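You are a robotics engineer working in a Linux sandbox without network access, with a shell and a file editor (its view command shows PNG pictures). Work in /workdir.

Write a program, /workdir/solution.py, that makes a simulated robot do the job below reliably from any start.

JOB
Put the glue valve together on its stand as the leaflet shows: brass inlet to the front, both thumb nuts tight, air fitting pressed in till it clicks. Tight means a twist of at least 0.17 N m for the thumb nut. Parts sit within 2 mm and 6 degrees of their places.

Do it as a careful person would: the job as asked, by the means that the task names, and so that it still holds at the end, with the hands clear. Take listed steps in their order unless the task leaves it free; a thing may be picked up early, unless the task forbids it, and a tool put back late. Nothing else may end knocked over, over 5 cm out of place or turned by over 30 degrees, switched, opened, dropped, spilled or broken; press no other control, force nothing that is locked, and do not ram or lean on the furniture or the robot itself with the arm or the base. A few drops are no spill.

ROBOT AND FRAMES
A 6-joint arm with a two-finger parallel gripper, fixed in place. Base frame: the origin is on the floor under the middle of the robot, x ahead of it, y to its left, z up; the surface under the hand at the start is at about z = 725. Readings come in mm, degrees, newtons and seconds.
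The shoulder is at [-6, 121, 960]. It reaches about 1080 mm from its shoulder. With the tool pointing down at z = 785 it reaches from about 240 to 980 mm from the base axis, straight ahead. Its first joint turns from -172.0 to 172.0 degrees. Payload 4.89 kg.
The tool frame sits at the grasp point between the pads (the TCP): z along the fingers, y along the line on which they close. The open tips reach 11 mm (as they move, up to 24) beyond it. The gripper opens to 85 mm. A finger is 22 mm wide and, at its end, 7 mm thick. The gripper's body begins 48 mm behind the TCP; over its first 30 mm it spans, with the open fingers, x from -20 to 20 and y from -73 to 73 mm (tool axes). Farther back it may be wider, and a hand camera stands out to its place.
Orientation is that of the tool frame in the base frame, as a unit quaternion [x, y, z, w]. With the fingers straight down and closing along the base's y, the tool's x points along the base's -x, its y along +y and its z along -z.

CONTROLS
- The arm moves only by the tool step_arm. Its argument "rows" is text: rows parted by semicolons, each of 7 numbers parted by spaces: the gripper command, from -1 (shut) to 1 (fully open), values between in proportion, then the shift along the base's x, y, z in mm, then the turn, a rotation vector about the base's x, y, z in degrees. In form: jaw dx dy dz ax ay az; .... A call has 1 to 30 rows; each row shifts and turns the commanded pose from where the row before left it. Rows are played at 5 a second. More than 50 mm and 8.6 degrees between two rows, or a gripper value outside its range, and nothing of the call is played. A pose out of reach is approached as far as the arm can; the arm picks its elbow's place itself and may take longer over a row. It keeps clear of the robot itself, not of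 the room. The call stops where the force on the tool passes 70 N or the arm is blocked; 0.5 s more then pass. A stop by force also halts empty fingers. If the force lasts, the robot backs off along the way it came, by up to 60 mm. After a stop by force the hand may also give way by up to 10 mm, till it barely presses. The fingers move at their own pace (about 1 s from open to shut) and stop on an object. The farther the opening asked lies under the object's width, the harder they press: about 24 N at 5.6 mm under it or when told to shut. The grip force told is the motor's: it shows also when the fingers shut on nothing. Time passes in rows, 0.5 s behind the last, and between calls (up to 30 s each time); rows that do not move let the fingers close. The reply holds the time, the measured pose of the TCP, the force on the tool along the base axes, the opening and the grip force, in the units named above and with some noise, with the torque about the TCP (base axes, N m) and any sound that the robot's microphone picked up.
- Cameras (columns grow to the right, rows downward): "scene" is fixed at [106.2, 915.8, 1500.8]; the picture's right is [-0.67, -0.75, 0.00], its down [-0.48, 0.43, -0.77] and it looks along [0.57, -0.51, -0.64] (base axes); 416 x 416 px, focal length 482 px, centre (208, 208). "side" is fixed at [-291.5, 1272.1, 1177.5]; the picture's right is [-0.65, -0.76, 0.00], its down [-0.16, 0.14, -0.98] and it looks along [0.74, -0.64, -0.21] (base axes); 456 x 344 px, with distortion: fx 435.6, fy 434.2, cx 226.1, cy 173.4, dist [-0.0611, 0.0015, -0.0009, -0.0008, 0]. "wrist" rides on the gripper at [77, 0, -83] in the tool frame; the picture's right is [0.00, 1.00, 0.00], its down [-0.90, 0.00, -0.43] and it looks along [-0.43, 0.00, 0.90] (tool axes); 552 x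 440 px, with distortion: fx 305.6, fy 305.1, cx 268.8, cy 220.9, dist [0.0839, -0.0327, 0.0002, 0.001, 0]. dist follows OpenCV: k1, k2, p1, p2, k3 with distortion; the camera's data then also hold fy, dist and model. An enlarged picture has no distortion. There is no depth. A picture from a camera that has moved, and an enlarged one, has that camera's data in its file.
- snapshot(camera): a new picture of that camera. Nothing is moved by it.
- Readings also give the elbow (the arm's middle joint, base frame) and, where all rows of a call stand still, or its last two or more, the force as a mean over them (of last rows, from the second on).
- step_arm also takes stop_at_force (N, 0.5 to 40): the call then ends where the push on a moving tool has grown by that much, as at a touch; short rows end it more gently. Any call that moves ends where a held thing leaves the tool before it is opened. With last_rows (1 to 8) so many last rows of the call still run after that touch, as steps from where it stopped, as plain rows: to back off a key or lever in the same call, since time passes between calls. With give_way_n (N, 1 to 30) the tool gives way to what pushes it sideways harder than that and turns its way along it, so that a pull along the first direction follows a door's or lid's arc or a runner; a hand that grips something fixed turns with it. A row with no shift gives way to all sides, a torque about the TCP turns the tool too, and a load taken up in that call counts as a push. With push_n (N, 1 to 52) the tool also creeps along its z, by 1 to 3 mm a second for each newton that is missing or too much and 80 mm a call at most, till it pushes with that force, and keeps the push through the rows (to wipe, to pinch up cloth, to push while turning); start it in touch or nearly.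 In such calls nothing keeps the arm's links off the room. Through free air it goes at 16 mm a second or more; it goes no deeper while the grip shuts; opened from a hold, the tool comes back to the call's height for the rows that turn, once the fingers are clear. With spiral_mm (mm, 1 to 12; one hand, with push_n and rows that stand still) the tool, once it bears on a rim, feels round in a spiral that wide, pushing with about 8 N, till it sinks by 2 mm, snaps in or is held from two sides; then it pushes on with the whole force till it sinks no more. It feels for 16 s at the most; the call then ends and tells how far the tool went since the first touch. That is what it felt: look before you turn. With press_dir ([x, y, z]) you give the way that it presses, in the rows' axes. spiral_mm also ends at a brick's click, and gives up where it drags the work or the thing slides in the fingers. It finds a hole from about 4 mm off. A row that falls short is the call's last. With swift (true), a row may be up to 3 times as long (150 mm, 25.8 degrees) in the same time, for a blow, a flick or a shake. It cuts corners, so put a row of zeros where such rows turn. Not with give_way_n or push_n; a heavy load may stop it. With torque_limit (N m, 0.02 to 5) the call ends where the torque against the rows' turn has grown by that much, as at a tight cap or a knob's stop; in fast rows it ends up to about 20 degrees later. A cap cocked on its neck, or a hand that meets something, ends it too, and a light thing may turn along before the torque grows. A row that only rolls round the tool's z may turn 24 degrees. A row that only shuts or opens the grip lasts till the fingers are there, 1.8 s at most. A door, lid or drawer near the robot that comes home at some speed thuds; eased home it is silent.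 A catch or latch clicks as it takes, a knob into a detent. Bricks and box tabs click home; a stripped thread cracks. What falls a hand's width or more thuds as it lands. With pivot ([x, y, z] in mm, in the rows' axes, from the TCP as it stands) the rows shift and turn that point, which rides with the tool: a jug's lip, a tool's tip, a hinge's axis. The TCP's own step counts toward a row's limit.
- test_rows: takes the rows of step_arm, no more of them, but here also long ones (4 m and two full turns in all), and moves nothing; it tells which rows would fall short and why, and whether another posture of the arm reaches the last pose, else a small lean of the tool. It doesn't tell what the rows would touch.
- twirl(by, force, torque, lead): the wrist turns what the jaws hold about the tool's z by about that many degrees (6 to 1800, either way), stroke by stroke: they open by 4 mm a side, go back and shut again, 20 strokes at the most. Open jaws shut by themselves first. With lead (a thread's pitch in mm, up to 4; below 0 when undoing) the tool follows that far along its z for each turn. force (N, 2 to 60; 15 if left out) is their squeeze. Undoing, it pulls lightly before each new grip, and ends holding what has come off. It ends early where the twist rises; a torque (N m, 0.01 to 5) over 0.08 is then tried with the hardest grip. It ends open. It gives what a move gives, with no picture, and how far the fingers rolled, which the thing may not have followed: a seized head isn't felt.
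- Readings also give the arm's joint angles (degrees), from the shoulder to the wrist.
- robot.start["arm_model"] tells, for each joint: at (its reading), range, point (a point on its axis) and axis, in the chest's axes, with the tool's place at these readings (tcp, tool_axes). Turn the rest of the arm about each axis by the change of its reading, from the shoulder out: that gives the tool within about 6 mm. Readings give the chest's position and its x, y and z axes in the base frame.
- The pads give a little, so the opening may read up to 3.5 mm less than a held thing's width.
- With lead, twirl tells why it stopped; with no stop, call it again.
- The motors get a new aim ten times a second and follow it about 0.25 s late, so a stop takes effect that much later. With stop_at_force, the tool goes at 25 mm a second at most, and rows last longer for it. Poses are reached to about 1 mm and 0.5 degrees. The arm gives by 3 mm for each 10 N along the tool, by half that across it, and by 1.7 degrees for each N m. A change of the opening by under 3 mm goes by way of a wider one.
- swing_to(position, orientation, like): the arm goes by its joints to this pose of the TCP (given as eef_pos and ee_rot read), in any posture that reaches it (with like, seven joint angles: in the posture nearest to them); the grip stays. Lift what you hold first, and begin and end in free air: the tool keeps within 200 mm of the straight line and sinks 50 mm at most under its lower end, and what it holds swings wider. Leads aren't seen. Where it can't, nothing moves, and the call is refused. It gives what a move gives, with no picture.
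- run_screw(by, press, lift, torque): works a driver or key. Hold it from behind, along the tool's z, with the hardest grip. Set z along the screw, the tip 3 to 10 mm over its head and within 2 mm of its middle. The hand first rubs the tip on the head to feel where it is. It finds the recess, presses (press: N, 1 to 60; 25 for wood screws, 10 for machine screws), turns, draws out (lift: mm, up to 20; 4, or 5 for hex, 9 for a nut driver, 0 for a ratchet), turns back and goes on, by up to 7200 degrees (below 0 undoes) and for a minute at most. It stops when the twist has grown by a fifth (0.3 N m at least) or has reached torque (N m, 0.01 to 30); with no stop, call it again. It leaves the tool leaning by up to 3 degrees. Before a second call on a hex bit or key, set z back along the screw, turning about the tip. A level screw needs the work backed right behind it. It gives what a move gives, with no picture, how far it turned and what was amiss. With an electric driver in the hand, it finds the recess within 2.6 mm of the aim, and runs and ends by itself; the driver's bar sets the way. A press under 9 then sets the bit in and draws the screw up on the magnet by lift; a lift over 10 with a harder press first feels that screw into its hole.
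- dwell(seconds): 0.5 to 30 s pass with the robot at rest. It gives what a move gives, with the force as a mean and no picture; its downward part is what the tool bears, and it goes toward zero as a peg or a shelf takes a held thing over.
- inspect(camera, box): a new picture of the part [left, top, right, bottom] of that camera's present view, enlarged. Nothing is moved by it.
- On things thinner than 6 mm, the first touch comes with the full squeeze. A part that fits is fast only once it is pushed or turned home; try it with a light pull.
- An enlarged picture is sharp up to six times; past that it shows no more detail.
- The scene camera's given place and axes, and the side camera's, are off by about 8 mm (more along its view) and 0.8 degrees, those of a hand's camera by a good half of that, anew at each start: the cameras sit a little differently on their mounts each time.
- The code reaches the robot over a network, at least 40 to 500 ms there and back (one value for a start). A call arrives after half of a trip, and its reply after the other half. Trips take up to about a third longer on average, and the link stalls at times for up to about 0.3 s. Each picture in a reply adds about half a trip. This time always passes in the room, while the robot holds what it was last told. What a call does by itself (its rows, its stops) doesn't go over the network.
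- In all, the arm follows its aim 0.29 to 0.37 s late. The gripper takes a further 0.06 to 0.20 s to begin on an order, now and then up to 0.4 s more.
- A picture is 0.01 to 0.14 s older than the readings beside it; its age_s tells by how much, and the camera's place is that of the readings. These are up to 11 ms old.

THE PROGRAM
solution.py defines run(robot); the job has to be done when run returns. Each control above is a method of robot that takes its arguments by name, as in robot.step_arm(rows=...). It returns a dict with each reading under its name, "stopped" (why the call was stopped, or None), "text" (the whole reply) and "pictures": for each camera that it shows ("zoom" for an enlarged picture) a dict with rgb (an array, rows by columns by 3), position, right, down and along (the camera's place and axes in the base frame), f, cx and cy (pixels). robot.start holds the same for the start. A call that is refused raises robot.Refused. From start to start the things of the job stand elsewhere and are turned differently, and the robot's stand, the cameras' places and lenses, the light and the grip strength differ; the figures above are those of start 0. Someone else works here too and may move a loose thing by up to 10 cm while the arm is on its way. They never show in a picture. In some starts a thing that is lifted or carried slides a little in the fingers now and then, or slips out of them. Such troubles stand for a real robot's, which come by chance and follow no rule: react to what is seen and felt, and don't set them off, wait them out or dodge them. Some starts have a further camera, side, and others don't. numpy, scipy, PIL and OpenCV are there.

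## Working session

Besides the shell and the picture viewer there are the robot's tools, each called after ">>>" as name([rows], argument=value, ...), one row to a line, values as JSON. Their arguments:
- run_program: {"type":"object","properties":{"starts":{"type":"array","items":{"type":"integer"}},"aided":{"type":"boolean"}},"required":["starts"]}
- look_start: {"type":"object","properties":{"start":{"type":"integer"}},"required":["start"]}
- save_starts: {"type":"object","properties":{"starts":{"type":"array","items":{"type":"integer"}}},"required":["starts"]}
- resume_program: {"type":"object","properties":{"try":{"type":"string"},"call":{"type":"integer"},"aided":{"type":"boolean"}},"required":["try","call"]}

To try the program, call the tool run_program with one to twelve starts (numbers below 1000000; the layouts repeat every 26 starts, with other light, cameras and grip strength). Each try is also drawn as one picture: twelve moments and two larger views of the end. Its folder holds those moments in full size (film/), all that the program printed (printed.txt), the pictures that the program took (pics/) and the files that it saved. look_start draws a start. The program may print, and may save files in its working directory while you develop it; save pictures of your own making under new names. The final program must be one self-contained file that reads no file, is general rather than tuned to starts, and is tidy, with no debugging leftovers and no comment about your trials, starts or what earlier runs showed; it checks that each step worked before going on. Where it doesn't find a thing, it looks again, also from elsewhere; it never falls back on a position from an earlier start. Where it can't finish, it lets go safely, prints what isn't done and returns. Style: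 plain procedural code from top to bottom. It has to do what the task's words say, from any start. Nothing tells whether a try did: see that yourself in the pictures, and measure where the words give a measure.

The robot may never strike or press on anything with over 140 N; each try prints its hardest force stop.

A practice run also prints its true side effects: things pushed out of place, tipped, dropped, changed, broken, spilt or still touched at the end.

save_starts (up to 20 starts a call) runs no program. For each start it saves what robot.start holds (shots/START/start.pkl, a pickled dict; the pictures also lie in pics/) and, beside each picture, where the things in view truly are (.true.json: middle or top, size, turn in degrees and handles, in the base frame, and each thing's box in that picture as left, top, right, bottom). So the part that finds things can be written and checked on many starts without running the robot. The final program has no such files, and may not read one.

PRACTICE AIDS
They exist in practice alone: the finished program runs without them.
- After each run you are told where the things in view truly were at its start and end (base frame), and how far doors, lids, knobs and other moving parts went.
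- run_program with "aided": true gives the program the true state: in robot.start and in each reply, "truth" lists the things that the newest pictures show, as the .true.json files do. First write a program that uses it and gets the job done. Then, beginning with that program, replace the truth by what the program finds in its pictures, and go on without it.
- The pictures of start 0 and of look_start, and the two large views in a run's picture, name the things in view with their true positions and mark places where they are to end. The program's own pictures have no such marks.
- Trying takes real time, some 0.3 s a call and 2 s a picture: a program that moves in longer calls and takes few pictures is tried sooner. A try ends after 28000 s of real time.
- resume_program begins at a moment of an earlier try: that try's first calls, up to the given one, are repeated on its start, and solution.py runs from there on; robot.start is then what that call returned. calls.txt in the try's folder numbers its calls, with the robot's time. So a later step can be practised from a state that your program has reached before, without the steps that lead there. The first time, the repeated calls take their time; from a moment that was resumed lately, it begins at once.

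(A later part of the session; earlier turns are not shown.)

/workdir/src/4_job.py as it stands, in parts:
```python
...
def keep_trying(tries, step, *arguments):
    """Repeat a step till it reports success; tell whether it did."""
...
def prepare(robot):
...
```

```bash
cd /workdir && cat src/3_arm.py
```

```text
# ---------------------------------------------------------------- the arm's reach and bulk

OPEN, SHUT = 85, 0
LINK_RADII = np.array([45, 58, 58, 66])
HAND_BODY = [box((-20, 20), (-38, 38), (-96, -49)), cylinder(41, (-200, -93)),
             box((-56, -28), (-20, 20), (-122, -77)), box((28, 101), (-17, 17), (-128, -75))]
HAND_BODY_HULL = cage(HAND_BODY, 9)


def measure_arm(start):
    """Take the link lengths from the robot's own model."""
    model = start['arm_model']
    points, axes = np.array(model['point']), np.array(model['axis'])
    arm.shoulder = points[0] + start['chest position']
    arm.upper = norm(np.cross(points[3] - points[1], axes[1]))
    arm.fore = norm(np.cross(points[4] - points[3], axes[1]))
    arm.offset = (points[5] - points[0]) @ axes[1]
    arm.wrist = abs((points[6] - points[5]) @ axes[5])
    arm.hand = abs((model['tcp'] - points[5]) @ axes[6])


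def posture(pose):
    """How the arm would stand at a tool pose, and by how much it could reach farther."""
    ahead = pose[:3, 2]
    wrist = pose[:3, 3] - arm.hand * ahead
    out = wrist - arm.shoulder
    swing = np.arctan2(out[1], out[0]) - np.arcsin(min(arm.offset / norm(out[:2]), 1))
    side = np.array([-np.sin(swing), np.cos(swing), 0])
    link = unit(np.cross(ahead, side))
    knee = wrist - arm.wrist * link
    forearm_end = knee - arm.offset * side
    roll = np.degrees(np.arctan2(link @ pose[:3, 1], -link @ pose[:3, 0]))
    stretch = norm(forearm_end - arm.shoulder)
    possible = abs(roll) < 167 and abs(ahead @ side) < .85 and stretch > 240 and norm(out[:2]) > 250
    inward = (arm.shoulder - forearm_end) / stretch
    cosine = (arm.fore ** 2 + stretch ** 2 - arm.upper ** 2) / (2 * arm.fore * stretch)
    bend = np.arccos(np.clip(cosine, -1, 1))
    elbow = forearm_end + arm.fore * (np.cos(bend) * inward + np.sin(bend) * np.cross(side, inward))
    links = np.array([(wrist + 45 * ahead, wrist - 20 * ahead),
                      (wrist, knee - 12 * link),
                      (knee, forearm_end - 5 * side),
                      (forearm_end + 15 * side, (forearm_end + elbow) / 2 + 15 * side)])
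    return SimpleNamespace(spare=arm.upper + arm.fore - 2 - stretch if possible else -1,
                           roll=roll, yaw=np.degrees(swing) - roll, links=links)


def fingertip(gap):
    """How far the fingertips reach beyond the TCP at an opening."""
    return np.sqrt(57.15 ** 2 - (gap / 2 - 4.9) ** 2) - 32.6


def fingers(gap):
    """The fingers' solids and points on them, in the tool frame."""
    gap = round(gap)
    if gap not in arm.fingers:
        tip, face = fingertip(gap), gap / 2
        parts = [((-11, 11), (face, face + 7), (tip - 38, tip)),
                 ((-8, 8), (face, face + 13.5), (tip - 42, tip - 5)),
                 ((-18, 18), (face - 2, face + 32), (tip - 58, tip - 37)),
                 ((-20, 20), (5, 63 + gap / 8), (-95, tip - 56))]
        solids = [box(*part, within=frame(yaw=yaw)) for part in parts for yaw in (0, 180)]
        arm.fingers[gap] = solids, np.r_[cage(solids[:4], 4), cage(solids[4:], 8)]
    return arm.fingers[gap]


def middle_of(name):
    return apply(bench.at[name], SHAPES[name].middle)


def clears_floor(pose, gap, floor):
    return (apply(pose, fingers(gap)[1])[:, 2].min() > floor - 1.5
            and apply(pose, HAND_BODY_HULL)[:, 2].min() > floor + 6)


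def clearance(pose, gap, ignore=(), load=False):
    """The room between the arm (and its load) and the things; below 0 if the pose can't be had."""
    stance = posture(pose)
    if stance.spare < 0 or not clears_floor(pose, gap, bench.z):
        return -1
    links = np.linspace(stance.links[:, 0], stance.links[:, 1], 12)
    underside = (links[..., 2] - LINK_RADII).min()
    solids, points = fingers(gap)
    solids, points = solids + HAND_BODY, apply(pose, np.r_[points, HAND_BODY_HULL])
    if load:
        points = np.r_[points, apply(pose @ arm.grip, SHAPES[arm.held].hull)]
    room, near = min(30, underside - bench.z - 8), [np.zeros((1, 3))]
    for name, place in bench.at.items():
        form, middle = SHAPES[name], middle_of(name)
        if underside < middle[2] + form.radius + 30:
            room = min(room, (distance(form.solids, place, links) - LINK_RADII).min())
        close = norm(points - middle, axis=1) < form.radius + 40
        if name not in ignore and close.any():
            room = min(room, distance(form.solids, place, points[close]).min())
            near.append(apply(place, form.hull))
    near = np.concatenate(near)
    if load:
        room = min(room, distance(SHAPES[arm.held].solids, pose @ arm.grip, near).min())
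    return min(room, distance(solids, pose, near).min())


# ---------------------------------------------------------------- moving

def take_readings(reply):
    arm.reply = reply
    arm.pose = frame(reply['eef_pos'])
    arm.pose[:3, :3] = Rotation.from_quat(reply['ee_rot']).as_matrix()
    arm.gap = reply['finger_gap']
    arm.heard += ' '.join(text for text in reply['text'].splitlines() if text.startswith('heard'))
    return reply


def way(start, goal, step):
    """Poses on the straight way to a goal, with the wrist rolling through its allowed range."""
    ends = []
    for pose in (start, goal):
        tilt = tipping((0, 0, -1), pose[:3, 2])
        yaw = heading(-Rotation.from_rotvec(-tilt, degrees=True).apply(pose[:3, 0]))
        usual = posture(pose).yaw
        ends.append(np.r_[pose[:3, 3], tilt, usual + wrap(yaw - usual)])
    change = ends[1] - ends[0]
    count = int(max(norm(change[:3]) / step, (norm(change[3:6]) + abs(change[6])) / 7.5)) + 1
    stops = np.linspace(*ends, count + 1)
    return [nudge(stop[:6]) @ frame(yaw=stop[6], pitch=180) for stop in stops]


def row(shift=(0, 0, 0), turn=(0, 0, 0)):
    return ' '.join(f'{value:.4f}' for value in (2 * arm.asked_gap / OPEN - 1, *shift, *turn))


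def play(rows, **options):
    """Play rows; return why they were stopped, if they were."""
    for first in range(0, len(rows), 30):
        reply = take_readings(arm.robot.step_arm(rows=';'.join(rows[first:first + 30]), **options))
        if reply['stopped']:
            return reply['stopped']
    return None


def note_fall(name):
    """From now on a part, and its like, may lie any way up."""
    bench.fallen.update(alike(name))


def move(goal, step=40, rest=0, **options):
    """Go straight toward a pose, and check that what was held still is."""
    poses = way(arm.pose, goal, step)
    rows = [row(b[:3, 3] - a[:3, 3], turn_between(a, b)) for a, b in zip(poses, poses[1:])]
    stopped = play(rows + [row()] * rest, **options)
    if arm.held and stopped:
        play([row()])
    if arm.held and arm.gap < max(arm.width - 5.5, .4):
        name, arm.held = arm.held, None
        back = (poses[0] - arm.pose)[:3, 3]
        last_held = apply(arm.pose @ arm.grip, SHAPES[name].middle)
        bench.expected[name] = last_held + unit(back) * min(norm(back), 2 * step)
        note_fall(name)
        raise Setback(f'the {name} left the fingers')
    return stopped


def glide(goal, step=40):
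    """Move through free air."""
    for _ in range(2):
        stopped = move(goal, step, rest=1)
        if stopped:
            raise Setback(f'the arm was stopped: {stopped}')
        if norm(goal[:3, 3] - arm.pose[:3, 3]) < 6:
            return
    raise Setback('the arm fell short')


def settle(goal, within=.45):
    """Correct the pose until the readings agree with the goal."""
    for _ in range(10):
        miss = goal[:3, 3] - arm.pose[:3, 3]
        if norm(miss * (1, 1, .4)) < within and norm(turn_between(arm.pose, goal)) < within:
            return
        glide(goal, 10)
        within += .02


def feel(goal, force, step=2):
    """Go toward a pose until something is felt; return how far above it the tool stayed."""
    move(goal, step, stop_at_force=force)
    return arm.pose[2, 3] - goal[2, 3]


def set_gap(gap):
    if gap != arm.asked_gap:
        arm.asked_gap = gap
        play([row()] * 2)


def routes(start, goal):
    """Lists of corners to a goal, from the straightest to the highest and most roundabout."""
    yield [goal]
    for pull, height in product((0, 70, 180), (90, 130, 170, 220, 280, 340)):
        corners = []
        for pose in (start, goal):
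            inward = unit((arm.shoulder - pose[:3, 3]) * (1, 1, 0))
            climb = max(bench.z + height - pose[2, 3], 0)
            corners.append(raised(frame(pull * inward) @ pose, climb))
        yield [*corners, goal]
        if pull:
            first, last = (raised(pose, corner[2, 3] - pose[2, 3])
                           for pose, corner in zip((start, goal), corners))
            yield [first, corners[1], goal]
            yield [corners[0], last, goal]
            yield [first, *corners, last, goal]


def travel(goal):
    """Go to a pose by a way that keeps clear of everything on the bench."""
    def room(pose):
        return clearance(pose, arm.gap, load=bool(arm.held))

    def is_free(pose):
        slack = min(spare + norm(pose[:3, 3] - end[:3, 3]) / 6 for end, spare in ends)
        return room(pose) >= min(slack - 1, margin)

    ends = [(pose, room(pose)) for pose in (arm.pose, goal)]
    for margin, corners in product((14, 4), routes(arm.pose, goal)):
        legs = [(a, b) for a, b in zip([arm.pose, *corners], corners) if not np.allclose(a, b)]
        between = (pose for leg in legs for pose in way(*leg, 18)[1:])
        if all(map(is_free, corners)) and all(map(is_free, between)):
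            for _, corner in legs:
                glide(corner, 20 if arm.held or margin < 10 else 45)
            return
    raise Setback('no free way was found')


# ---------------------------------------------------------------- looking

def photograph(point=None, radius=0):
    """An enlarged picture round a point, or of all that lies above the fingers."""
    play([row()])
    lens = camera.lens
    size = np.array(lens['rgb'].shape[1::-1])
    if point is None:
        low, high = size * (.17, 0), size * (.8, .6)
    else:
        local = apply(inv(arm.pose @ camera.mount), point)
        centre = local[:2] / local[2] * lens['f'] + (lens['cx'], lens['cy'])
        half = np.clip(radius / local[2] * lens['f'], 37, size[1] / 2) * size / size[1]
        centre = np.clip(centre, half, size - half)
        low, high = centre - half, centre + half
    window = [int(edge) for edge in (*low, *high)]
    zoom = arm.robot.inspect(camera='wrist', box=window)['pictures']['zoom']
    return mounted(SimpleNamespace(
        rgb=cv2.GaussianBlur(np.asarray(zoom['rgb'], np.float32), (0, 0), .7), tool=arm.pose,
        f=zoom['f'], centre=np.array([zoom['cx'], zoom['cy']]) - .5,
        unexplained=np.ones(zoom['rgb'].shape[:2], np.float32),
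        blinds=[] if point is None else [(fingers(arm.gap)[0][:6], arm.pose)]))


def viewing_pose(point, range_, yaw, tilt, aside=12):
    """The tool pose that shows a point at a range, so many degrees off the fingers' direction."""
    sight = range_ * frame(pitch=-aside)[:3, 2]
    return frame(point, yaw, 180 - tilt) @ frame(-camera.mount[:3, 3] - sight)


def go_and_view(point, ignore=(), apart_from=(), range_=210):
    """Bring the camera over a point, as steeply as it can be and away from earlier views."""
    outward, present_yaw = heading(point - arm.shoulder), posture(arm.pose).yaw
    options = []
    for yaw, tilt, extra in product(range(-165, 166, 15), range(-36, 49, 12), (0, 70)):
        pose = viewing_pose(point, range_ + extra, outward + yaw, tilt)
        sight = unit(apply(pose, camera.mount[:3, 3]) - point)
        stance = posture(pose)
        if stance.spare > 6 and pose[2, 3] > bench.z + 70:
            cost = lean(sight) + extra / 7 + abs(stance.yaw - present_yaw) / 15 + abs(yaw) / 30
            cost += sum(3 * max(0, 24 - norm(tipping(sight, eye - point))) for eye in apart_from)
            ray = point + np.arange(15, range_, 8)[:, None] * sight
            cost += sum(6 * max(0, 8 - distance(SHAPES[name].solids, place, ray).min())
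                        for name, place in bench.at.items() if name not in ignore)
            options.append((cost, pose))
    for _, pose in sorted(options, key=lambda option: option[0]):
        if clearance(pose, arm.gap) > 15:
            travel(pose)
            return
    raise Setback('no place to look from was found')


def explained(picture, sought):
    """The picture with the edges of the known things marked, so that searches pass them over."""
    picture = aimed(picture, picture.pose)
    picture.blinds, picture.unexplained = [], picture.unexplained.copy()
    for name in set(bench.at) - {LEAFLET, *sought}:
        edges = visible_edges(picture, SHAPES[name], bench.at[name])
        ends = edges[:, :1] + edges[:, 1:] * [[-.5], [.5]] * SHAPES[name].spacing
        cv2.polylines(picture.unexplained, project(picture, ends).astype(np.int32), False, 0, 5)
    return picture


def find_leaflet(pictures):
    """The leaflet's foot is the longest straight border of a large bright patch near the stand."""
    stand = bench.at[STAND][:2, 3]
    border = []
    for picture in pictures:
        on_bench = colours(picture.rgb)['bench']
        _, labels, stats, _ = cv2.connectedComponentsWithStats((~on_bench).astype(np.uint8))
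        large = (stats[labels, 4] > 6000) & ~on_bench
        beside_bench = cv2.dilate(on_bench.astype(np.uint8), np.ones((3, 3))) > 0
        rows, columns = np.nonzero(large & beside_bench)
        border.append(unproject(picture, np.c_[columns, rows], bench.z)[:, :2] - stand)
    border = np.unique(np.rint(np.concatenate(border) / 2), axis=0) * 2
    border = border[norm(border, axis=1) < 390]
    bins = np.arange(60, 330, 3), np.arange(-400, 401, 10)
    best = 0, None
    for yaw in range(-180, 180):
        depth, along = (border @ frame(yaw=yaw)[:2, :2]).T
        filled = np.histogram2d(depth, along, bins)[0] > 0
        filled = (filled[1:] | filled[:-1]).astype(np.float32)
        lengths = cv2.blur(filled, (43, 1), borderType=cv2.BORDER_CONSTANT)
        _, share, _, (column, band) = cv2.minMaxLoc(cv2.GaussianBlur(lengths, (3, 3), 0))
        if share > best[0]:
            foot = frame((63 + 3 * band, 10 * column - 395, 0))
            best = share, frame((*stand, bench.z), yaw) @ foot
    if best[0] > .45:
        bench.at[LEAFLET] = best[1]


def is_possible(name, pose):
    """Tell whether a part at a pose stays out of the bench and of the things that stay put."""
    form = SHAPES[name]
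    points = apply(pose, np.r_[form.hull, (form.hull + form.middle) / 2])
    rooms = [points[:, 2].min() - bench.z]
    if name in PINS and lean(pose[:3, 2]) < 15:  # its point may stand in a hole
        points = points[points[:, 2] > pose[2, 3] + entry_height(name)]
    rooms += [distance(SHAPES[other].solids, bench.at[other], points).min()
              for other in (STAND, HOLDER, *bench.done) if other in bench.at and other != name]
    return min(rooms) > -3


def note_sightings(pictures, names):
    """Enter the named things where the pictures show them best; return those that were seen."""
    kinds = {NUTS[0] if name in NUTS else name for name in names}
    found = [seen for picture in pictures for seen in sightings(explained(picture, names), kinds)]
    found.sort(key=lambda seen: -seen[0] - (seen[1] in (CHAMBER, STAND)) / 2)
    taken = [name for name in bench.at if name not in names and name in PLACES]
    for score, kind, pose in found:
        spot = apply(pose, SHAPES[kind].middle)
        vacant = [name for name in alike(kind) if name in names and name not in taken]
        crowded = any(norm(middle_of(name) - spot) < 22 for name in taken)
        if score > .5 and vacant and not crowded and is_possible(kind, pose):
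            moves = [norm(middle_of(name) - spot) if name in bench.at else 30 for name in vacant]
            name = vacant[np.argmin(moves)]
            bench.at[name] = pose
            taken.append(name)
    return [name for name in names if name in taken]


def overhead(radius, bearings):
    """Pictures from high over the bench, along an arc round the shoulder."""
    pictures = []
    for bearing in bearings:
        tilt = np.interp(radius, (430, 560, 680, 780), (-10, 0, 0, 5))
        above = frame((*arm.shoulder[:2], bench.z + 395), bearing)
        pose = above @ frame((radius, 0, 0), pitch=180 - tilt) @ frame(-camera.mount[:3, 3])
        if clearance(pose, arm.gap) > 10:
            travel(pose)
            pictures.append(photograph())
    return pictures


def survey(shift=0):
    """Pictures of all the bench round the stand."""
    middle = heading(bench.at[STAND][:3, 3] - arm.shoulder) + shift
    arcs = ((680, (25, 0, -25)), (430, (-40, -4, 32)),
            (560, (38, 10, -18, -46)), (780, (-40, -22, -4, 14, 32)))
    return [picture for radius, bearings in arcs
            for picture in overhead(radius, middle + np.array(bearings))]


def find_stand():
    """Look round for the stand. Its size in the picture tells how far forward the camera sits."""
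    pictures = []
    for radius, bearing in product((680, 600, 780, 500), (0, 20, 40, 30, 10, 60, -20, -40, -60)):
        for picture in overhead(radius, [bearing]):
            pictures.append(picture)
            learn_bench_colour(pictures)
            for _, _, rough in sightings(picture, [STAND]):
                score, pose = refine([picture], SHAPES[STAND], rough, ANY_RANGE, reaches=WIDEST)
                foot = cast(picture, pose[:3, 3], bench.z)
                if score > .55 and norm(foot - pose[:3, 3]) < 50:
                    camera.mount = inv(picture.tool) @ frame(foot - pose[:3, 3]) @ picture.pose
                    bench.at[STAND] = frame(foot, heading(pose[:, 0]))
                    return
    raise Setback('the stand was not found')


def calibrate():
    """View the stand from many sides, and fit its pose and the camera's true mount together."""
    form, pictures, poses = SHAPES[STAND], [], []
    front = heading(bench.at[STAND][:, 0])
    views = ((330, 0, 0, 14), (200, 0, 35, 14), (230, -55, 25, 14),
             (200, -90, 0, 18), (250, -140, -20, 10), (200, 0, 0, 18),
             (230, 55, 25, 10), (200, 90, 0, 18), (250, 140, -20, 14))
    for range_, yaw, tilt, aside in views:
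        target = apply(bench.at[STAND], (0, 0, 45))
        pose = viewing_pose(target, range_ + 20, front + yaw, tilt, aside)
        if clearance(pose, OPEN) > 15:
            travel(pose)
            turns = [bench.at[STAND] @ frame(yaw=yaw) for yaw in (-2, 0, 2)]
            rough = search(photograph(target, 125), form, turns, 60, 2)[1]
            picture = photograph(apply(rough, (0, 0, 45)), 80)
            score, pose = refine([picture], form, rough, ANY_RANGE, reaches=WIDEST)
            if score > .45:
                pictures.append(picture)
                poses.append(pose)
    if len(pictures) < 5:
        raise Setback('the stand was not seen well enough')

    def assume(values):
        camera.mount, bench.at[STAND] = mount @ nudge(values[:6]), first @ nudge(values[6:])
        pictures[:] = map(mounted, pictures)

    def misses(values):
        assume(values)
        return np.concatenate([values * (.03, .03, .03, .3, .3, .3, 0, 0, 0, 9, 9, 0)] + [
            ((project(picture, apply(bench.at[STAND], points)) - pixels) * across).sum(1) * weight
            for picture, (points, pixels, across, weight) in zip(pictures, matches)])

    mount, first, values = camera.mount, frame(bench.at[STAND][:3, 3], front), np.zeros(12)
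    for _ in range(2):
        matches = []
        for picture, pose in zip(pictures, poses):
            edges = visible_edges(picture, form, pose)
            matches.append((apply(inv(pose), edges[:, 0]), *match_edges(picture, edges, .8)))
        values = least_squares(misses, values, loss='soft_l1', f_scale=.15).x
        assume(values)
        poses = [bench.at[STAND]] * len(pictures)
    if np.median(abs(misses(values))) > .4:
        raise Setback('the views of the stand do not agree')
    bench.z = bench.at[STAND][2, 3]


def find_everything():
    find_stand()
    pictures = survey()
    learn_bench_colour(pictures)
    note_sightings(pictures, [STAND, HOLDER])
    find_leaflet(pictures)
    calibrate()
    pictures = [mounted(picture) for picture in pictures]
    find_leaflet(pictures)
    if note_sightings(pictures, [HOLDER]) or note_sightings(survey(7), [HOLDER]):
        ends = [bench.at[HOLDER] @ frame(yaw=yaw) @ IN_HOLDER for yaw in (0, 180)]
        votes = [sum(right_colour(picture, SHAPES[FITTING], end) for picture in pictures)
                 for end in ends]
        bench.at[FITTING] = ends[np.argmax(votes)]
    note_sightings(pictures, [*PLATES, NEEDLE, *NUTS])
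    return True


def close_up(name, point, radius):
    """A picture of a part that knows what else may hide some of it."""
    picture = photograph(point, radius)
    picture.blinds += [(SHAPES[other].solids, place) for other, place in bench.at.items()
                       if other not in (name, LEAFLET) and norm(middle_of(other) - point) < 130]
    return picture


def about_middle(name, pose, turns):
    """The pose turned about the part's middle by each of the rotation vectors."""
    pivot = frame(apply(pose, SHAPES[name].middle))
    return [pivot @ nudge(np.r_[0, 0, 0, turn]) @ inv(pivot) @ pose for turn in turns]


def measure(name):
    """Look at a part from two sides where it was last seen; tell whether it is still there."""
    form, pose, pictures = SHAPES[name], bench.at.pop(name), []
    for _ in range(2):
        point = apply(pose, form.middle)
        go_and_view(point, [], [picture.eye for picture in pictures])
        picture = close_up(name, point, form.radius + 20)
        if not pictures:
            turns = about_middle(name, pose, [(0, 0, yaw) for yaw in range(-12, 13, 4)])
            starts = [search(picture, form, turns, 14, .7)[1]]
            if name in NUTS and name in bench.fallen:  # it looks much the same upside down
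                starts += [starts[0] @ frame((0, 0, height), roll=180) for height in (16, 21)]
        pictures.append(picture)
        level_score, level = refine(pictures, form, starts[0], ON_BENCH)
        score, pose = max((refine(pictures, form, start, ANYHOW, reaches=WIDE) for start in starts),
                          key=lambda fit: fit[0])
        propped = abs(apply(pose, form.hull) - apply(level, form.hull))[:, 2].max()
        if score < level_score + .04 or propped < 3.5:
            pose = level
        if max(score, level_score) < .45 or not right_colour(picture, form, pose):
            return False
    if is_possible(name, pose):
        bench.at[name] = face_up(name, pose)
    return name in bench.at


def last_look(name):
    """From where the hand is, see by how much a part lies off its measured place."""
    form, pose = SHAPES[name], bench.at[name]
    picture = close_up(name, middle_of(name), form.radius + 12)
    if len(visible_edges(picture, form, pose)) < GLIMPSE:
        return frame()
    score, seen = refine([picture], form, pose, ON_BENCH)
    shift = apply(seen, form.middle) - middle_of(name)
    if score < .4 or norm(shift) > 3:
        raise Setback(f'the {name} has moved')
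    return frame(shift)


def look_around(spot):
    """Note the parts that lie on the bench round a spot; return those that were seen."""
    spot = np.r_[spot[:2], bench.z + 10]
    names = [name for name in PLACES if name != arm.held
             and (name not in bench.at or middle_of(name)[2] < bench.z + 30)]
    go_and_view(spot, bench.at, range_=330)
    return note_sightings([photograph(spot, 150)], names)


def slide(picture, name, poses, reach, cell):
    """Search across the picture for a part, which keeps turning the same side to the camera."""
    form = SHAPES[name]
    score, pose = search(picture, form, poses, reach, cell, picture.pose @ frame(pitch=180))
    before, after = (apply(place, form.middle) - picture.eye for place in (poses[0], pose))
    return score, about_middle(name, pose, [tipping(before, after)])[0]


def likely_poses(picture, name, spot):
    """The poses of a part, turned any way, that best match the edges not yet accounted for."""
    form, picture = SHAPES[name], explained(picture, [name])
    sides = [frame(pitch=pitch) @ frame(yaw=yaw)
             for pitch in range(0, 91 if form.repeats else 181, 15)
             for yaw in np.arange(0, form.repeats or 1, 18 / (np.sin(np.radians(pitch)) + .01))]
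    facing = nudge(np.r_[spot, tipping((0, 0, 1), picture.eye - spot)])
    found = []
    for side in sides:
        poses = [facing @ frame(yaw=spin) @ side @ frame(-form.middle) for spin in range(0, 360, 6)]
        score, pose = slide(picture, name, poses, 90, form.radius / 22)
        if score > .2 and right_colour(picture, form, pose):
            found.append((score, pose))
    return [refine([picture], form, pose, ANYHOW, reaches=WIDE)[1]
            for _, pose in sorted(found, key=lambda fit: -fit[0])[:8]]


def find_tumbled(name, spot):
    """Seek a part that lies any way round a spot, also against or on other things."""
    form, pictures, fits = SHAPES[name], [], []
    for _ in range(3):
        go_and_view(spot, bench.at, [picture.eye for picture in pictures], 270)
        pictures.append(close_up(name, spot, 110))
        pictures[-1].likely = likely_poses(pictures[-1], name, spot)
    for first, second in permutations(pictures, 2):
        for pose in first.likely:
            sight = apply(pose, form.middle) - first.eye
            cross_sight = apply(slide(second, name, [pose], 30, 1)[1], form.middle) - second.eye
            stretch = np.linalg.pinv(np.c_[sight, -cross_sight])[0] @ (second.eye - first.eye)
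            crossing = frame((stretch - 1) * sight) @ pose
            score, pose = refine(pictures, form, crossing, ANYHOW, reaches=WIDE)
            if score > .45 and is_possible(name, pose):
                fits.append((score, pose))
    for _, pose in sorted(fits, key=lambda fit: -fit[0])[:2]:
        bench.at[name] = pose
        if measure(name):
            return True
    return False


def locate(name):
    """Find a part anew: where it was, else round about there, else anywhere on the bench."""
    set_gap(OPEN)
    if name in bench.at:
        bench.expected[name] = middle_of(name)
        if measure(name):
            return
    spot = bench.expected.get(name, middle_of(STAND))
    if name in look_around(spot) and measure(name):
        return
    note_fall(name)
    loose = [other for other in bench.at if other not in (STAND, LEAFLET, *bench.done)]
    spots = [np.r_[spot[:2], bench.z + 20],
             *apply(bench.at[STAND], [(0, 0, z) for z in (20, 115, 70)]),
             *(middle_of(other) + (0, 0, 15) for other in loose)]
    spots.sort(key=lambda at: round(norm((at - spot)[:2])))
    for shift, batch in ((7, spots[:4]), (-20, spots[4:7]), (25, spots[7:])):
        if any(find_tumbled(name, at) for at in batch):
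            return
        if note_sightings(survey(shift), [name]) and measure(name):
            return
    raise DeadEnd(f'the {name} was not found')
```

```bash
cd /workdir && cat src/1_shapes.py; cat src/debug.py; cat build.sh; ls; ls runs 2>/dev/null | tail -15
```

```text
"""Put the glue valve together on its stand.

The hand camera surveys the bench and is calibrated on the stand. Each part is then
found by fitting its edges in pictures, gripped, measured again in the fingers, set in
its place by feel and checked. Lengths are in mm, angles in degrees, poses are 4 x 4.
"""
from functools import cache
from itertools import islice, permutations, product
from types import SimpleNamespace

import cv2
import numpy as np
from numpy.linalg import inv, norm
from scipy.optimize import least_squares
from scipy.spatial import KDTree
from scipy.spatial.transform import Rotation


class Setback(Exception):
    """A step did not work, and may be tried again."""


class DeadEnd(Setback):
    """A step did not work, and there is no use in trying it again."""


arm = SimpleNamespace()     # the robot, its last readings and what it holds
camera = SimpleNamespace()  # the hand camera's lens, mount and colours
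bench = SimpleNamespace()   # the bench's height and where the things on it were last seen


# ---------------------------------------------------------------- poses

@cache
def rotation(yaw, pitch, roll):
    return Rotation.from_euler('ZYX', [yaw, pitch, roll], degrees=True).as_matrix()


def frame(at=(0, 0, 0), yaw=0, pitch=0, roll=0):
    pose = np.eye(4)
    pose[:3, :3], pose[:3, 3] = rotation(yaw, pitch, roll), at
    return pose


def nudge(six):
    """The pose given by a shift and a rotation vector."""
    pose = frame(six[:3])
    pose[:3, :3] = Rotation.from_rotvec(six[3:], degrees=True).as_matrix()
    return pose


def raised(pose, height):
    return frame((0, 0, height)) @ pose


def apply(pose, points):
    return np.asarray(points, float) @ pose[:3, :3].T + pose[:3, 3]


def unit(vectors):
    return vectors / np.maximum(norm(vectors, axis=-1, keepdims=True), 1e-9)


def wrap(angle):
    return (angle + 180) % 360 - 180


def heading(vector):
    return np.degrees(np.arctan2(vector[1], vector[0]))


def lean(vector):
    """The angle between a unit vector and straight up."""
    return np.degrees(np.arccos(np.clip(vector[2], -1, 1)))


def tipping(first, second):
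    """The rotation vector that takes one direction into another."""
    axis = np.cross(first, second)
    return unit(axis) * np.degrees(np.arctan2(norm(axis), np.dot(first, second)))


def turn_between(first, second):
    return Rotation.from_matrix(second[:3, :3] @ first[:3, :3].T).as_rotvec(degrees=True)


# ---------------------------------------------------------------- shapes

def box(x, y, z, colour=None, within=np.eye(4)):
    spans = np.array([x, y, z], float)
    return SimpleNamespace(round=False, pose=within @ frame(spans.mean(1)),
                           half=abs(spans[:, 1] - spans[:, 0]) / 2, colour=colour)


def cylinder(radius, z, colour=None, within=np.eye(4)):
    solid = box((-radius, radius), (-radius, radius), z, colour, within)
    solid.round = True
    return solid


def line(start, end, spacing):
    """Points along an edge, each with the edge's direction."""
    count = int(norm(end - start) / spacing) + 1
    points = start + (np.arange(count)[:, None] + .5) / count * (end - start)
    return np.stack([points, np.tile(unit(end - start), (count, 1))], 1)


def circle(centre, radius, spacing):
    angles = np.linspace(0, 2 * np.pi, max(16, int(2 * np.pi * radius / spacing)), endpoint=False)
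    out = np.c_[np.cos(angles), np.sin(angles), 0 * angles]
    return np.stack([centre + radius * out, np.cross([0, 0, 1], out)], 1)


def moved_edges(pose, edges):
    return edges @ pose[:3, :3].T + [pose[:3, 3], (0, 0, 0)]


def solid_edges(solid, spacing):
    """A box's edges, or a cage round a cylinder."""
    if solid.round:
        edges = [circle((0, 0, end * solid.half[2]), solid.half[0], spacing) for end in (-1, 1)]
        edges += [line(a, b, spacing) for a, b in zip(edges[0][::2, 0], edges[1][::2, 0])]
    else:
        corners = np.array(list(product((-1, 1), repeat=3)))
        edges = [line(a * solid.half, b * solid.half, spacing)
                 for a in corners for b in corners if (a != b).sum() == 1 and b.sum() > a.sum()]
    return moved_edges(solid.pose, np.concatenate(edges))


def cage(solids, spacing):
    return np.concatenate([solid_edges(solid, spacing)[:, 0] for solid in solids])


def shape(solids, rings, spacing, repeats=360):
    """A thing made of solids, with rings (x, y, z, radius) on their faces.

    spacing parts the points on its edges. It looks alike after a turn by repeats (0: any turn).
    """
    edges = [solid_edges(solid, spacing) for solid in solids if not solid.round]
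    edges += [circle(ring[:3], ring[3], spacing) for ring in rings]
    hull = cage(solids, 4)
    middle = (hull.min(0) + hull.max(0)) / 2
    return SimpleNamespace(solids=solids, edges=np.concatenate(edges), spacing=spacing, hull=hull,
                           repeats=repeats, middle=middle, radius=norm(hull - middle, axis=1).max())


def plate(height, colour, bore, inlet=()):
    holes = [(0, y, z, radius) for z in (0, height)
             for y, radius in ((-ROD_Y, 3.55), (0, bore), (ROD_Y, 3.55))]
    return shape([box((-17, 17), (-37, 37), (0, height), colour), *inlet], holes, 2.5,
                 360 if inlet else 180)


def distance(solids, pose, points):
    """How far each point lies outside the solids (below 0: inside)."""
    nearest = np.full(np.shape(points)[:-1], np.inf)
    for solid in solids:
        x, y, z = np.moveaxis(abs(apply(inv(pose @ solid.pose), points)), -1, 0)
        if solid.round:
            over = np.array([np.hypot(x, y) - solid.half[0], z - solid.half[2]])
        else:
            over = np.array([x - solid.half[0], y - solid.half[1], z - solid.half[2]])
        outside = np.sqrt((np.maximum(over, 0) ** 2).sum(0))
        nearest = np.minimum(nearest, outside + np.minimum(over.max(0), 0))
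    return nearest


# A part's origin is under its middle as it sits in the valve. The stand's is on the bench,
# midway between its rods. The front is toward -x.
ROD_Y, ROD_TOP = 26, 116
TIGHT = .17
SEAT, CHAMBER, GLAND, NEEDLE, CYLINDER, COVER, FITTING = (
    'seat plate', 'glue chamber', 'gland plate', 'piston needle', 'air cylinder',
    'cylinder cover', 'air fitting')
NUTS = ('first thumb nut', 'second thumb nut')
PLATES = (SEAT, CHAMBER, GLAND, CYLINDER, COVER)
PINS = (NEEDLE, FITTING)
STAND, HOLDER, LEAFLET = 'stand', 'holder', 'leaflet'
SCREWS = list(product((-33.2, 38.3), (-48.3, 48.3)))
INLET = frame((-17, 0, 10), pitch=-90)
NUT = shape([cylinder(12.5, (5, 16), 'grey'), cylinder(7, (0, 5))],
            [(0, 0, 16, 3.4), (0, 0, 16, 12.5), (0, 0, 5, 12.5), (0, 0, 0, 7), (0, 0, 0, 3.4)],
            spacing=1.5, repeats=0)
SHAPES = {
    SEAT: plate(10, 'grey', 2.6),
    CHAMBER: plate(20, 'grey', 2.7, [cylinder(6, (0, 5), None, INLET),
                                     cylinder(4.5, (5, 18), 'brass', INLET)]),
    GLAND: plate(10, 'brass', 2.6),
    NEEDLE: shape([cylinder(9.5, (37.5, 51.5)), cylinder(2, (4.5, 36)), cylinder(7.8, (36, 53)),
                   cylinder(.7, (0, 1))],
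                  [(0, 0, 36, 8.2), (0, 0, 42.7, 9.55), (0, 0, 45.4, 9.55), (0, 0, 53, 7.8)],
                  spacing=1.2, repeats=0),
    CYLINDER: plate(22, 'blue', 10.3),
    COVER: plate(10, 'black', 4.3),
    NUTS[0]: NUT,
    NUTS[1]: NUT,
    FITTING: shape([cylinder(6.7, (14.7, 32.8), 'blue'), cylinder(7.7, (32.8, 36)),
                    cylinder(7.2, (8.6, 14.7)), cylinder(3.2, (.1, 8.6))],
                   [(0, 0, 36, 3), (0, 0, 36, 7.75), (0, 0, 14.7, 6.75), (0, 0, 8.6, 7.2),
                    (0, 0, 0, 2.4)],
                   spacing=1.2, repeats=0),
    STAND: shape([box((-44, 48.8), (-59, 59), (0, 5.3), 'grey'),
                  box((-16.9, 16.9), (-37, 37), (24, 35.3)),
                  box((16.5, 31), (-24.9, 24.9), (5.3, 33.3)),
                  *[cylinder(2.9, (35.3, ROD_TOP - 1), None, frame((0, y, 0)))
                    for y in (-ROD_Y, ROD_Y)],
                  *[cylinder(5, (5.3, 8.3), None, frame((x, y, 0))) for x, y in SCREWS]],
                 [(x, y, 8.3, radius) for x, y in SCREWS for radius in (2, 5)], spacing=4),
    HOLDER: shape([box((-55, 55), (-25, 25), (0, 40), 'grey')], [(-30, 0, 40, 2.8)], spacing=4),
    LEAFLET: shape([box((0, 313), (-223, 223), (-185, -1), None, frame(pitch=-65))], [],
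                   spacing=50),
}
# The order of work, and each part's place on the stand.
PLACES = {SEAT: (0, 0, 36), CHAMBER: (0, 0, 46), GLAND: (0, 0, 66), NEEDLE: (0, 0, 40),
          CYLINDER: (0, 0, 76), COVER: (0, 0, 98), NUTS[0]: (0, ROD_Y, 108),
          NUTS[1]: (0, -ROD_Y, 108), FITTING: (0, 0, 99)}
IN_HOLDER = frame((30, 0, 31))


def alike(name):
    return NUTS if name in NUTS else (name,)


def on_floor(name, pose, spot):
    """The pose shifted so that the thing rests on a spot, with its middle over it."""
    form = SHAPES[name]
    foot = np.r_[apply(pose, form.middle)[:2], apply(pose, form.hull)[:, 2].min()]
    return frame(spot - foot) @ pose


def ways_to_lie(name):
    """The ways in which a thing can rest: ready to go in, then by quarter turns less ready."""
    usual = (0, 90) if name in PLATES else (0, 90, 180)
    pitches = {NEEDLE: (90, 180), STAND: (0,), HOLDER: (0,)}.get(name, usual)
    return [frame(pitch=pitch) for pitch in pitches]


def face_up(name, pose):
    """A plate's faces are alike, so the upper one counts as its top. On edge, it keeps its top."""
    if name in PLATES and pose[2, 2] < -.2:
        return pose @ frame((0, 0, 2 * SHAPES[name].middle[2]), roll=180)
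    return pose


# ======== development hooks
import pickle as _pk, time as _tm, traceback as _tb
from PIL import Image as _Im
_log = open('log.txt', 'w'); _ims = []; _last = []; _n = [0]; _truth = {}
def _p(*a):
    print(*a, file=_log); _log.flush()
def _fp(T):
    e = Rotation.from_matrix(T[:3, :3]).as_euler('ZXY', degrees=True)
    if abs(e[1]) > 90: e = [e[0] + 180, 180 - e[1], e[2] + 180]
    return '[%.1f %.1f %.1f | z%.1f x%.1f y%.1f]' % (*T[:3, 3], *e)
def _fmt(v):
    if isinstance(v, np.ndarray): return _fp(v) if v.shape == (4, 4) else str(v.round(1))
    if isinstance(v, (tuple, list)): return '(' + ','.join(_fmt(x) for x in v[:9]) + ')'
    if isinstance(v, SimpleNamespace):
        if hasattr(v, 'direct'): return f'grasp{_fp(v.pose)} w{v.width} gap{getattr(v,"gap",0)} direct={v.direct} cost{v.cost:.0f} spare{posture(v.pose).spare:.0f}'
        return '.'
    if isinstance(v, (float, np.floating)): return '%.2f' % v
    return str(v)
def _overlay(pic, form, pose, txt, size=330):
    im = np.clip(pic.rgb * 1.3, 0, 255).astype(np.uint8)
    mid = apply(pose, form.middle); c = project(pic, mid); h = (form.radius + 8) * pic.f / norm(pic.eye - mid); k = size / 2 / h
    M = np.array([[k, 0, size / 2 - k * c[0]], [0, k, size / 2 - k * c[1]]])
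    im = cv2.warpAffine(im, M, (size, size), flags=cv2.INTER_AREA)
    for u in project(pic, visible_edges(pic, form, pose)[:, 0]):
        v = M @ [*u, 1]; cv2.circle(im, (int(v[0] * 16), int(v[1] * 16)), 9, (255, 0, 0), -1, cv2.LINE_AA, 4)
    cv2.putText(im, txt, (2, 12), 0, .42, (255, 255, 0))
    _Im.fromarray(im).save('o%03d.jpg' % len(_ims), quality=88); _ims.append(0)
def _small(q): return SimpleNamespace(**{**vars(q), 'rgb': q.rgb.astype(np.float16), 'unexplained': None})
class _Spy:
    def __init__(s, r): s.r = r; s.start = r.start; s.Refused = r.Refused
    def __getattr__(s, n):
        def f(**k):
            if _tm.process_time() > 700 or _n[0] > 1600: raise RuntimeError('dev guard')
            r = getattr(s.r, n)(**k); _n[0] += 1
            for t in r.get('truth') or []: _truth[t['name']] = t
            if 'eef_pos' in r:
                o = {a: b for a, b in k.items() if a != 'rows'}
                rows = np.array([x.split() for x in k['rows'].split(';')], float) if 'rows' in k else np.zeros((1, 7))
                extra = ' | '.join(l[:330] for l in r['text'].split('\n') if l.split(':')[0] not in ('t','eef_pos','ee_rot','contact_force','ft_torque','finger_gap','gripper_force','elbow','chest position','chest axes','joint angles',"joints allow a turn about the tool's z of"))
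                _p(f"      #{_n[0]} {n[:5]} {len(rows)}x d{rows[:, 1:4].sum(0).round(1)} {o or ''} -> {r['eef_pos']} F{r['contact_force']} T{r['ft_torque']} gap{r['finger_gap']} g{r['gripper_force']} {('STOP ' + r['stopped'] * (n == 'twirl')) if r['stopped'] else ''} {extra}".replace("the force on the tool changed by as much as was asked; the commanded pose now lies on the row's line, as far along as the tool got", 'force'))
            return r
        return f
def _wrap(name, enter=False):
    f = globals().get(name)
    if f is None: return
    def g(*a, **k):
        if enter: _p(f'> {name} {_fmt(a)} #{_n[0]} cpu{_tm.process_time():.0f}')
        if name in ('advance',): _pk.dump((_n[0], {k: v for k, v in vars(arm).items() if k != 'robot'}, vars(camera), {k: v for k, v in vars(bench).items() if k != 'pictures'}), open(f'state{_n[0]}.pkl', 'wb'))
        g0 = getattr(arm, 'grip', None)
        try: r = f(*a, **k)
        except Setback as e:
            if not hasattr(e, 'told'): e.told = 1; _p(f'!! {name}: {e} #{_n[0]}')
            raise
        if name == 'refine':
            if a[0][-1].blinds and _tb.extract_stack()[-2].name not in ('<genexpr>', 'measure_in_hand', 'sightings', 'calibrate', 'find_tumbled'):
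                nm = [n for n in SHAPES if SHAPES[n] is a[1]]; nm = nm[0] if nm else '?'
                _p(f'    refine o{len(_ims)} #{_n[0]} {nm} {len(a[0])} {_fmt(r)} moved {norm((r[1]-a[2])[:3,3]):.1f}'); _overlay(a[0][-1], a[1], r[1], f'{len(_ims)} #{_n[0]} {nm} {r[0]:.2f}')
        elif name == 'calibrate': _p('  calib', _fp(camera.mount), _fp(bench.at[STAND]))
        elif name == 'measure_in_hand': _p(f'  in hand o{len(_ims)}', _fp(arm.grip), 'was', _fp(g0), _fmt(sc := agreement(_last[-1], SHAPES[arm.held], arm.pose @ arm.grip))); _overlay(_last[-1], SHAPES[arm.held], arm.pose @ arm.grip, f'{len(_ims)} #{_n[0]} hand {sc:.2f}')
        elif name == 'close_up':
            _last.append(r); del _last[:-3]
        elif name == 'likely_poses':
            if all(hasattr(q, 'likely') for q in _last[:2]) and len(_last) == 3: _pk.dump((a[1], a[2], [_small(q) for q in _last], dict(vars(camera)), dict(vars(bench)), dict(_truth)), open(f'tumble{_n[0]}.pkl', 'wb')); _last[:] = _last[:0]
        elif name == 'note_sightings':
            _p('  sightings', len(a[0]), a[1][:2], '->', r)
            if len(a[1]) != 2 and a[1] != [HOLDER] and a[1] != [STAND]: _pk.dump((a[1], [_small(q) for q in a[0]], dict(vars(camera)), dict(vars(bench)), dict(_truth)), open(f'sight{_n[0]}.pkl', 'wb'))
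        elif name == 'find_everything':
            for n in bench.at: _p('  ', n, _fp(bench.at[n]), middle_of(n).round(1))
            _p('  MISSING', set(SHAPES) - set(bench.at))
        elif not enter and 'direct_only' not in k: _p(f'  {name} {_fmt(a[:1])} = {_fmt(r)}')
        return r
    globals()[name] = g
for _f in ('refine', 'calibrate', 'measure_in_hand', 'best_grasp', 'note_sightings', 'measure', 'find_everything', 'is_in_place', 'last_look', 'close_up', 'likely_poses', 'find_tumbled'): _wrap(_f)
for _f in ('advance', 'withdraw', 'pick_up', 'lay_down', 'put_plate', 'put_needle', 'put_nut', 'put_fitting', 'survey', 'recover', 'tighten', 'press_fitting', 'drag_nearer', 'stand_in_holder'): _wrap(_f, True)
_run = run
def _restore(robot, path):
    n, a, c, b = _pk.load(open(path, 'rb')); vars(arm).update(a); vars(camera).update(c); vars(bench).update(b); _n[0] = n
    vars(arm).setdefault('failures', []); vars(bench).setdefault('fallen', set())
    arm.robot = robot; take_readings(robot.start)
def run(robot):
    try: globals().get('_trial', _run)(_Spy(robot))
    except Exception: _p(_tb.format_exc()); print(_tb.format_exc()[-100:])
    _p('end cpu', _tm.process_time())
_said = {}
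def print(*a, **k):
    import builtins
    _said[str(a)] = _said.get(str(a), 0) + 1 if not k else 0
    if k or _said[str(a)] < 3: builtins.print(*a, **k)
#!/bin/bash
# build.sh [debug [trial.py]]
cd /workdir; cat src/[0-9]*.py > solution.py
[ -n "$1" ] && cat src/debug.py >> solution.py
[ -n "$2" ] && cat $2 >> solution.py
python3 -c "compile(open('solution.py').read(),'s','exec')"; wc -l solution.py
bak
build.sh
dev
lg.sh
mont.py
ov.sh
pics
runs
shots
show_starts.py
solution.py
src
start0
trials
045_start7801
046_start602449
046_start7801
052_start3000
052_start3007
052_start3014
052_start3033
052_start3047
052_start3051
052_start3053
052_start3057
052_start3072
052_start3080
052_start3082
052_start7801
```

```bash
cd /workdir && ls trials dev && cat > trials/findonly.py <<'EOF'

def _trial(robot):
    prepare(robot)
    keep_trying(3, find_everything)
EOF
./build.sh debug trials/findonly.py; cat runs/052_start3007/printed.txt; cat lg.sh; cat dev/lib.py
```

```text
dev:
ba.py
ba2.py
base0.py
c1.py
d1.py
d2.py
dims.py
ed.py
equiv.py
extremes.py
f1.py
layouts.py
leaf.py
lib.py
m2.py
margins.py
mc.py
mc2.py
meas.py
nuts.py
slips.py
t1.py
t2.py
t3.py
t4.py
tum.py
v0.py
x0.npy
x1.npy

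trials:
a.py
click.py
drop.py
flip.py
mount.py
offset.py
probe.py
resume.py
resume_drop.py
tw.py
1691 solution.py
Setback: the air cylinder left the fingers.
Setback: the cylinder cover left the fingers.
Setback: the second thumb nut left the fingers.
Setback: the second thumb nut did not slide into its place.
The valve is put together.
#!/bin/bash
# lg.sh RUN 'from-pattern' [n]
sed -n "/$2/,\$p" /workdir/runs/$1/log.txt | grep -v '^  File\|^    [~a-z( ]*[~^]' | sed 's/mean force/mf/; s/step_ //; s/stop_at_force/saf/; s/, /,/g; s/  */ /g' | cut -c1-${W:-230} | head -${3:-60}
import glob,pickle,json,time,sys
from PIL import Image
for f in sorted(glob.glob('/workdir/src/[0-9]*.py')): exec(compile(open(f).read(),f,'exec'))
camera.correction=np.eye(4); bench.z=725.
def overlay(pic,items,crop=None,size=400):
    im=np.clip(pic.rgb*1.3,0,255).astype(np.uint8)
    if crop is None: c=np.array(im.shape[1::-1])/2;h=im.shape[1]/2
    else:
        c=project(pic,crop[0]); h=crop[1]*pic.f/norm(pic.eye-crop[0])
    k=size/2/h
    M=np.array([[k,0,size/2-k*c[0]],[0,k,size/2-k*c[1]]])
    im=cv2.warpAffine(im,M,(size,size),flags=cv2.INTER_CUBIC)
    for j,(name,pose,txt) in enumerate(items):
        for u in project(pic,visible_edges(pic,SHAPES[name],pose)[:,0]):
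            v=M@[*u,1]; cv2.circle(im,(int(v[0]*16),int(v[1]*16)),10,(255,0,0),-1,cv2.LINE_AA,4)
        cv2.putText(im,txt,(2,12+14*j),0,.42,(255,255,0))
    return im
def sheet(ims,cols,name='/workdir/pics/a.png'):
    ims=list(ims)
    while len(ims)%cols: ims.append(ims[0]*0)
    Image.fromarray(np.vstack([np.hstack(ims[i:i+cols]) for i in range(0,len(ims),cols)])).save(name)
def loadpic(f):
    if f.endswith('pkl'):
        d=pickle.load(open(f,'rb')); d=d['pictures']['zoom'] if 'pictures' in d else d
    else:
        d=json.load(open(f[:-4]+'.json')); d['rgb']=np.array(Image.open(f).convert('RGB'))
    return as_picture(d)
def restore(path):
    n,a,c,b=pickle.load(open(path,'rb')); vars(arm).update(a); vars(camera).update(c); vars(bench).update(b)
    if not hasattr(bench,'fallen'): bench.fallen=set()
    vars(arm).setdefault('failures', [])
def fp(T):
    e = Rotation.from_matrix(T[:3, :3]).as_euler('ZXY', degrees=True)
    return '[%.1f %.1f %.1f | z%.1f x%.1f y%.1f]' % (*T[:3, 3], *e)
def big(q):
    q.rgb=q.rgb.astype(np.float32); q.unexplained=np.ones(q.rgb.shape[:2],np.float32); return q
def frompng(f):
    d=json.load(open(f[:-4]+'.json')); rgb=np.array(Image.open(f).convert('RGB'),np.float32)
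    pose=nudge(np.r_[d['position'],Rotation.from_matrix(np.c_[d['right'],d['down'],d['along']]).as_rotvec(degrees=True)])
    return aimed(SimpleNamespace(rgb=cv2.GaussianBlur(rgb,(0,0),.7),f=d['f'],centre=np.array([d['cx'],d['cy']])-.5,unexplained=np.ones(rgb.shape[:2],np.float32),blinds=[]),pose)
```

>>> run_program(starts=[3007], aided=true)

```text
start 3007: the program ran to its end; ended at 111 s after 97 calls; force stops 0; side effects: none; picture: runs/053_start3007/film.png
truly, at the start (base frame, mm): seat plate middle [658.0, 322.0, 730.0], turned -85.0 degrees; glue chamber middle [918.0, 376.0, 735.0], turned 137.0 degrees; gland plate middle [666.0, 499.0, 730.0], turned 41.0 degrees; air cylinder middle [921.0, 186.0, 736.0], turned 50.0 degrees; cylinder cover middle [708.0, 155.0, 730.0], turned 167.0 degrees; piston needle middle [816.0, 468.0, 751.0], turned 158.0 degrees; thumb nut middle [893.0, 618.0, 733.0], turned 177.0 degrees; thumb nut middle [679.0, 580.0, 733.0], turned 122.0 degrees; air fitting middle [860.0, 250.0, 774.0], turned 0.0 degrees
truly, at the end (base frame, mm): seat plate middle [658.0, 322.0, 730.0], turned -85.0 degrees; glue chamber middle [918.0, 376.0, 735.0], turned 137.0 degrees; gland plate middle [666.0, 499.0, 730.0], turned 41.0 degrees; air cylinder middle [921.0, 186.0, 736.0], turned 50.0 degrees; cylinder cover middle [708.0, 155.0, 730.0], turned 167.0 degrees; piston needle middle [816.0, 468.0, 751.0], turned 158.0 degrees; thumb nut middle [893.0, 618.0, 733.0], turned 177.0 degrees; thumb nut middle [679.0, 580.0, 733.0], turned 122.0 degrees; air fitting middle [860.0, 250.0, 774.0], turned 0.0 degrees; leaflet middle [1091.0, 403.0, 858.0], turned -89.0 degrees
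```

```bash
cd /workdir && ./build.sh && grep -v '^      #' runs/053_start3007/log.txt | cut -c1-200; ls runs/053_start3007
```

```text
1597 solution.py
> survey () #7 cpu1
  sightings 15 ['stand', 'holder'] -> ['stand', 'holder']
  calib [80.6 1.1 -86.0 | z89.9 x-25.7 y0.0] [819.9 390.0 725.2 | z-0.1 x0.0 y-0.0]
  sightings 15 ['holder'] -> ['holder']
  sightings 15 ['seat plate', 'glue chamber'] -> ['seat plate', 'glue chamber', 'gland plate', 'air cylinder', 'cylinder cover', 'piston needle', 'first thumb nut', 'second thumb nut']
   stand [819.9 390.0 725.2 | z-0.1 x0.0 y-0.0] [822.3 390.  782.7]
   holder [829.3 249.9 725.2 | z-0.1 x-0.0 y0.0] [829.3 249.9 745.2]
   leaflet [996.8 398.1 725.2 | z1.0 x0.0 y0.0] [1147.2  400.8  827.8]
   air fitting [859.3 249.9 756.2 | z-0.1 x-0.0 y0.0] [859.3 249.9 774.3]
   glue chamber [911.7 369.3 725.2 | z-133.6 x0.0 y0.0] [918.  375.8 735.2]
   seat plate [657.7 323.0 725.2 | z4.7 x0.0 y0.0] [657.7 323.  730.2]
   air cylinder [920.4 186.8 725.2 | z140.3 x-0.0 y0.0] [920.4 186.8 736.2]
   first thumb nut [678.3 580.3 725.2 | z-0.0 x0.0 y0.0] [678.4 580.3 733.2]
   gland plate [665.6 498.7 725.2 | z131.3 x-0.0 y-0.0] [665.6 498.7 730.2]
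   cylinder cover [707.9 156.3 725.2 | z77.5 x0.0 y0.0] [707.9 156.3 730.2]
   second thumb nut [894.0 617.7 725.2 | z-0.0 x0.0 y-0.0] [894.1 617.7 733.2]
   piston needle [816.5 467.1 778.2 | z-0.0 x0.0 y180.0] [816.5 467.1 751.7]
  MISSING set()
end cpu 25.56074371
calls.txt
film
film.png
log.txt
pics
printed.txt
sight97.pkl
solution.py
```

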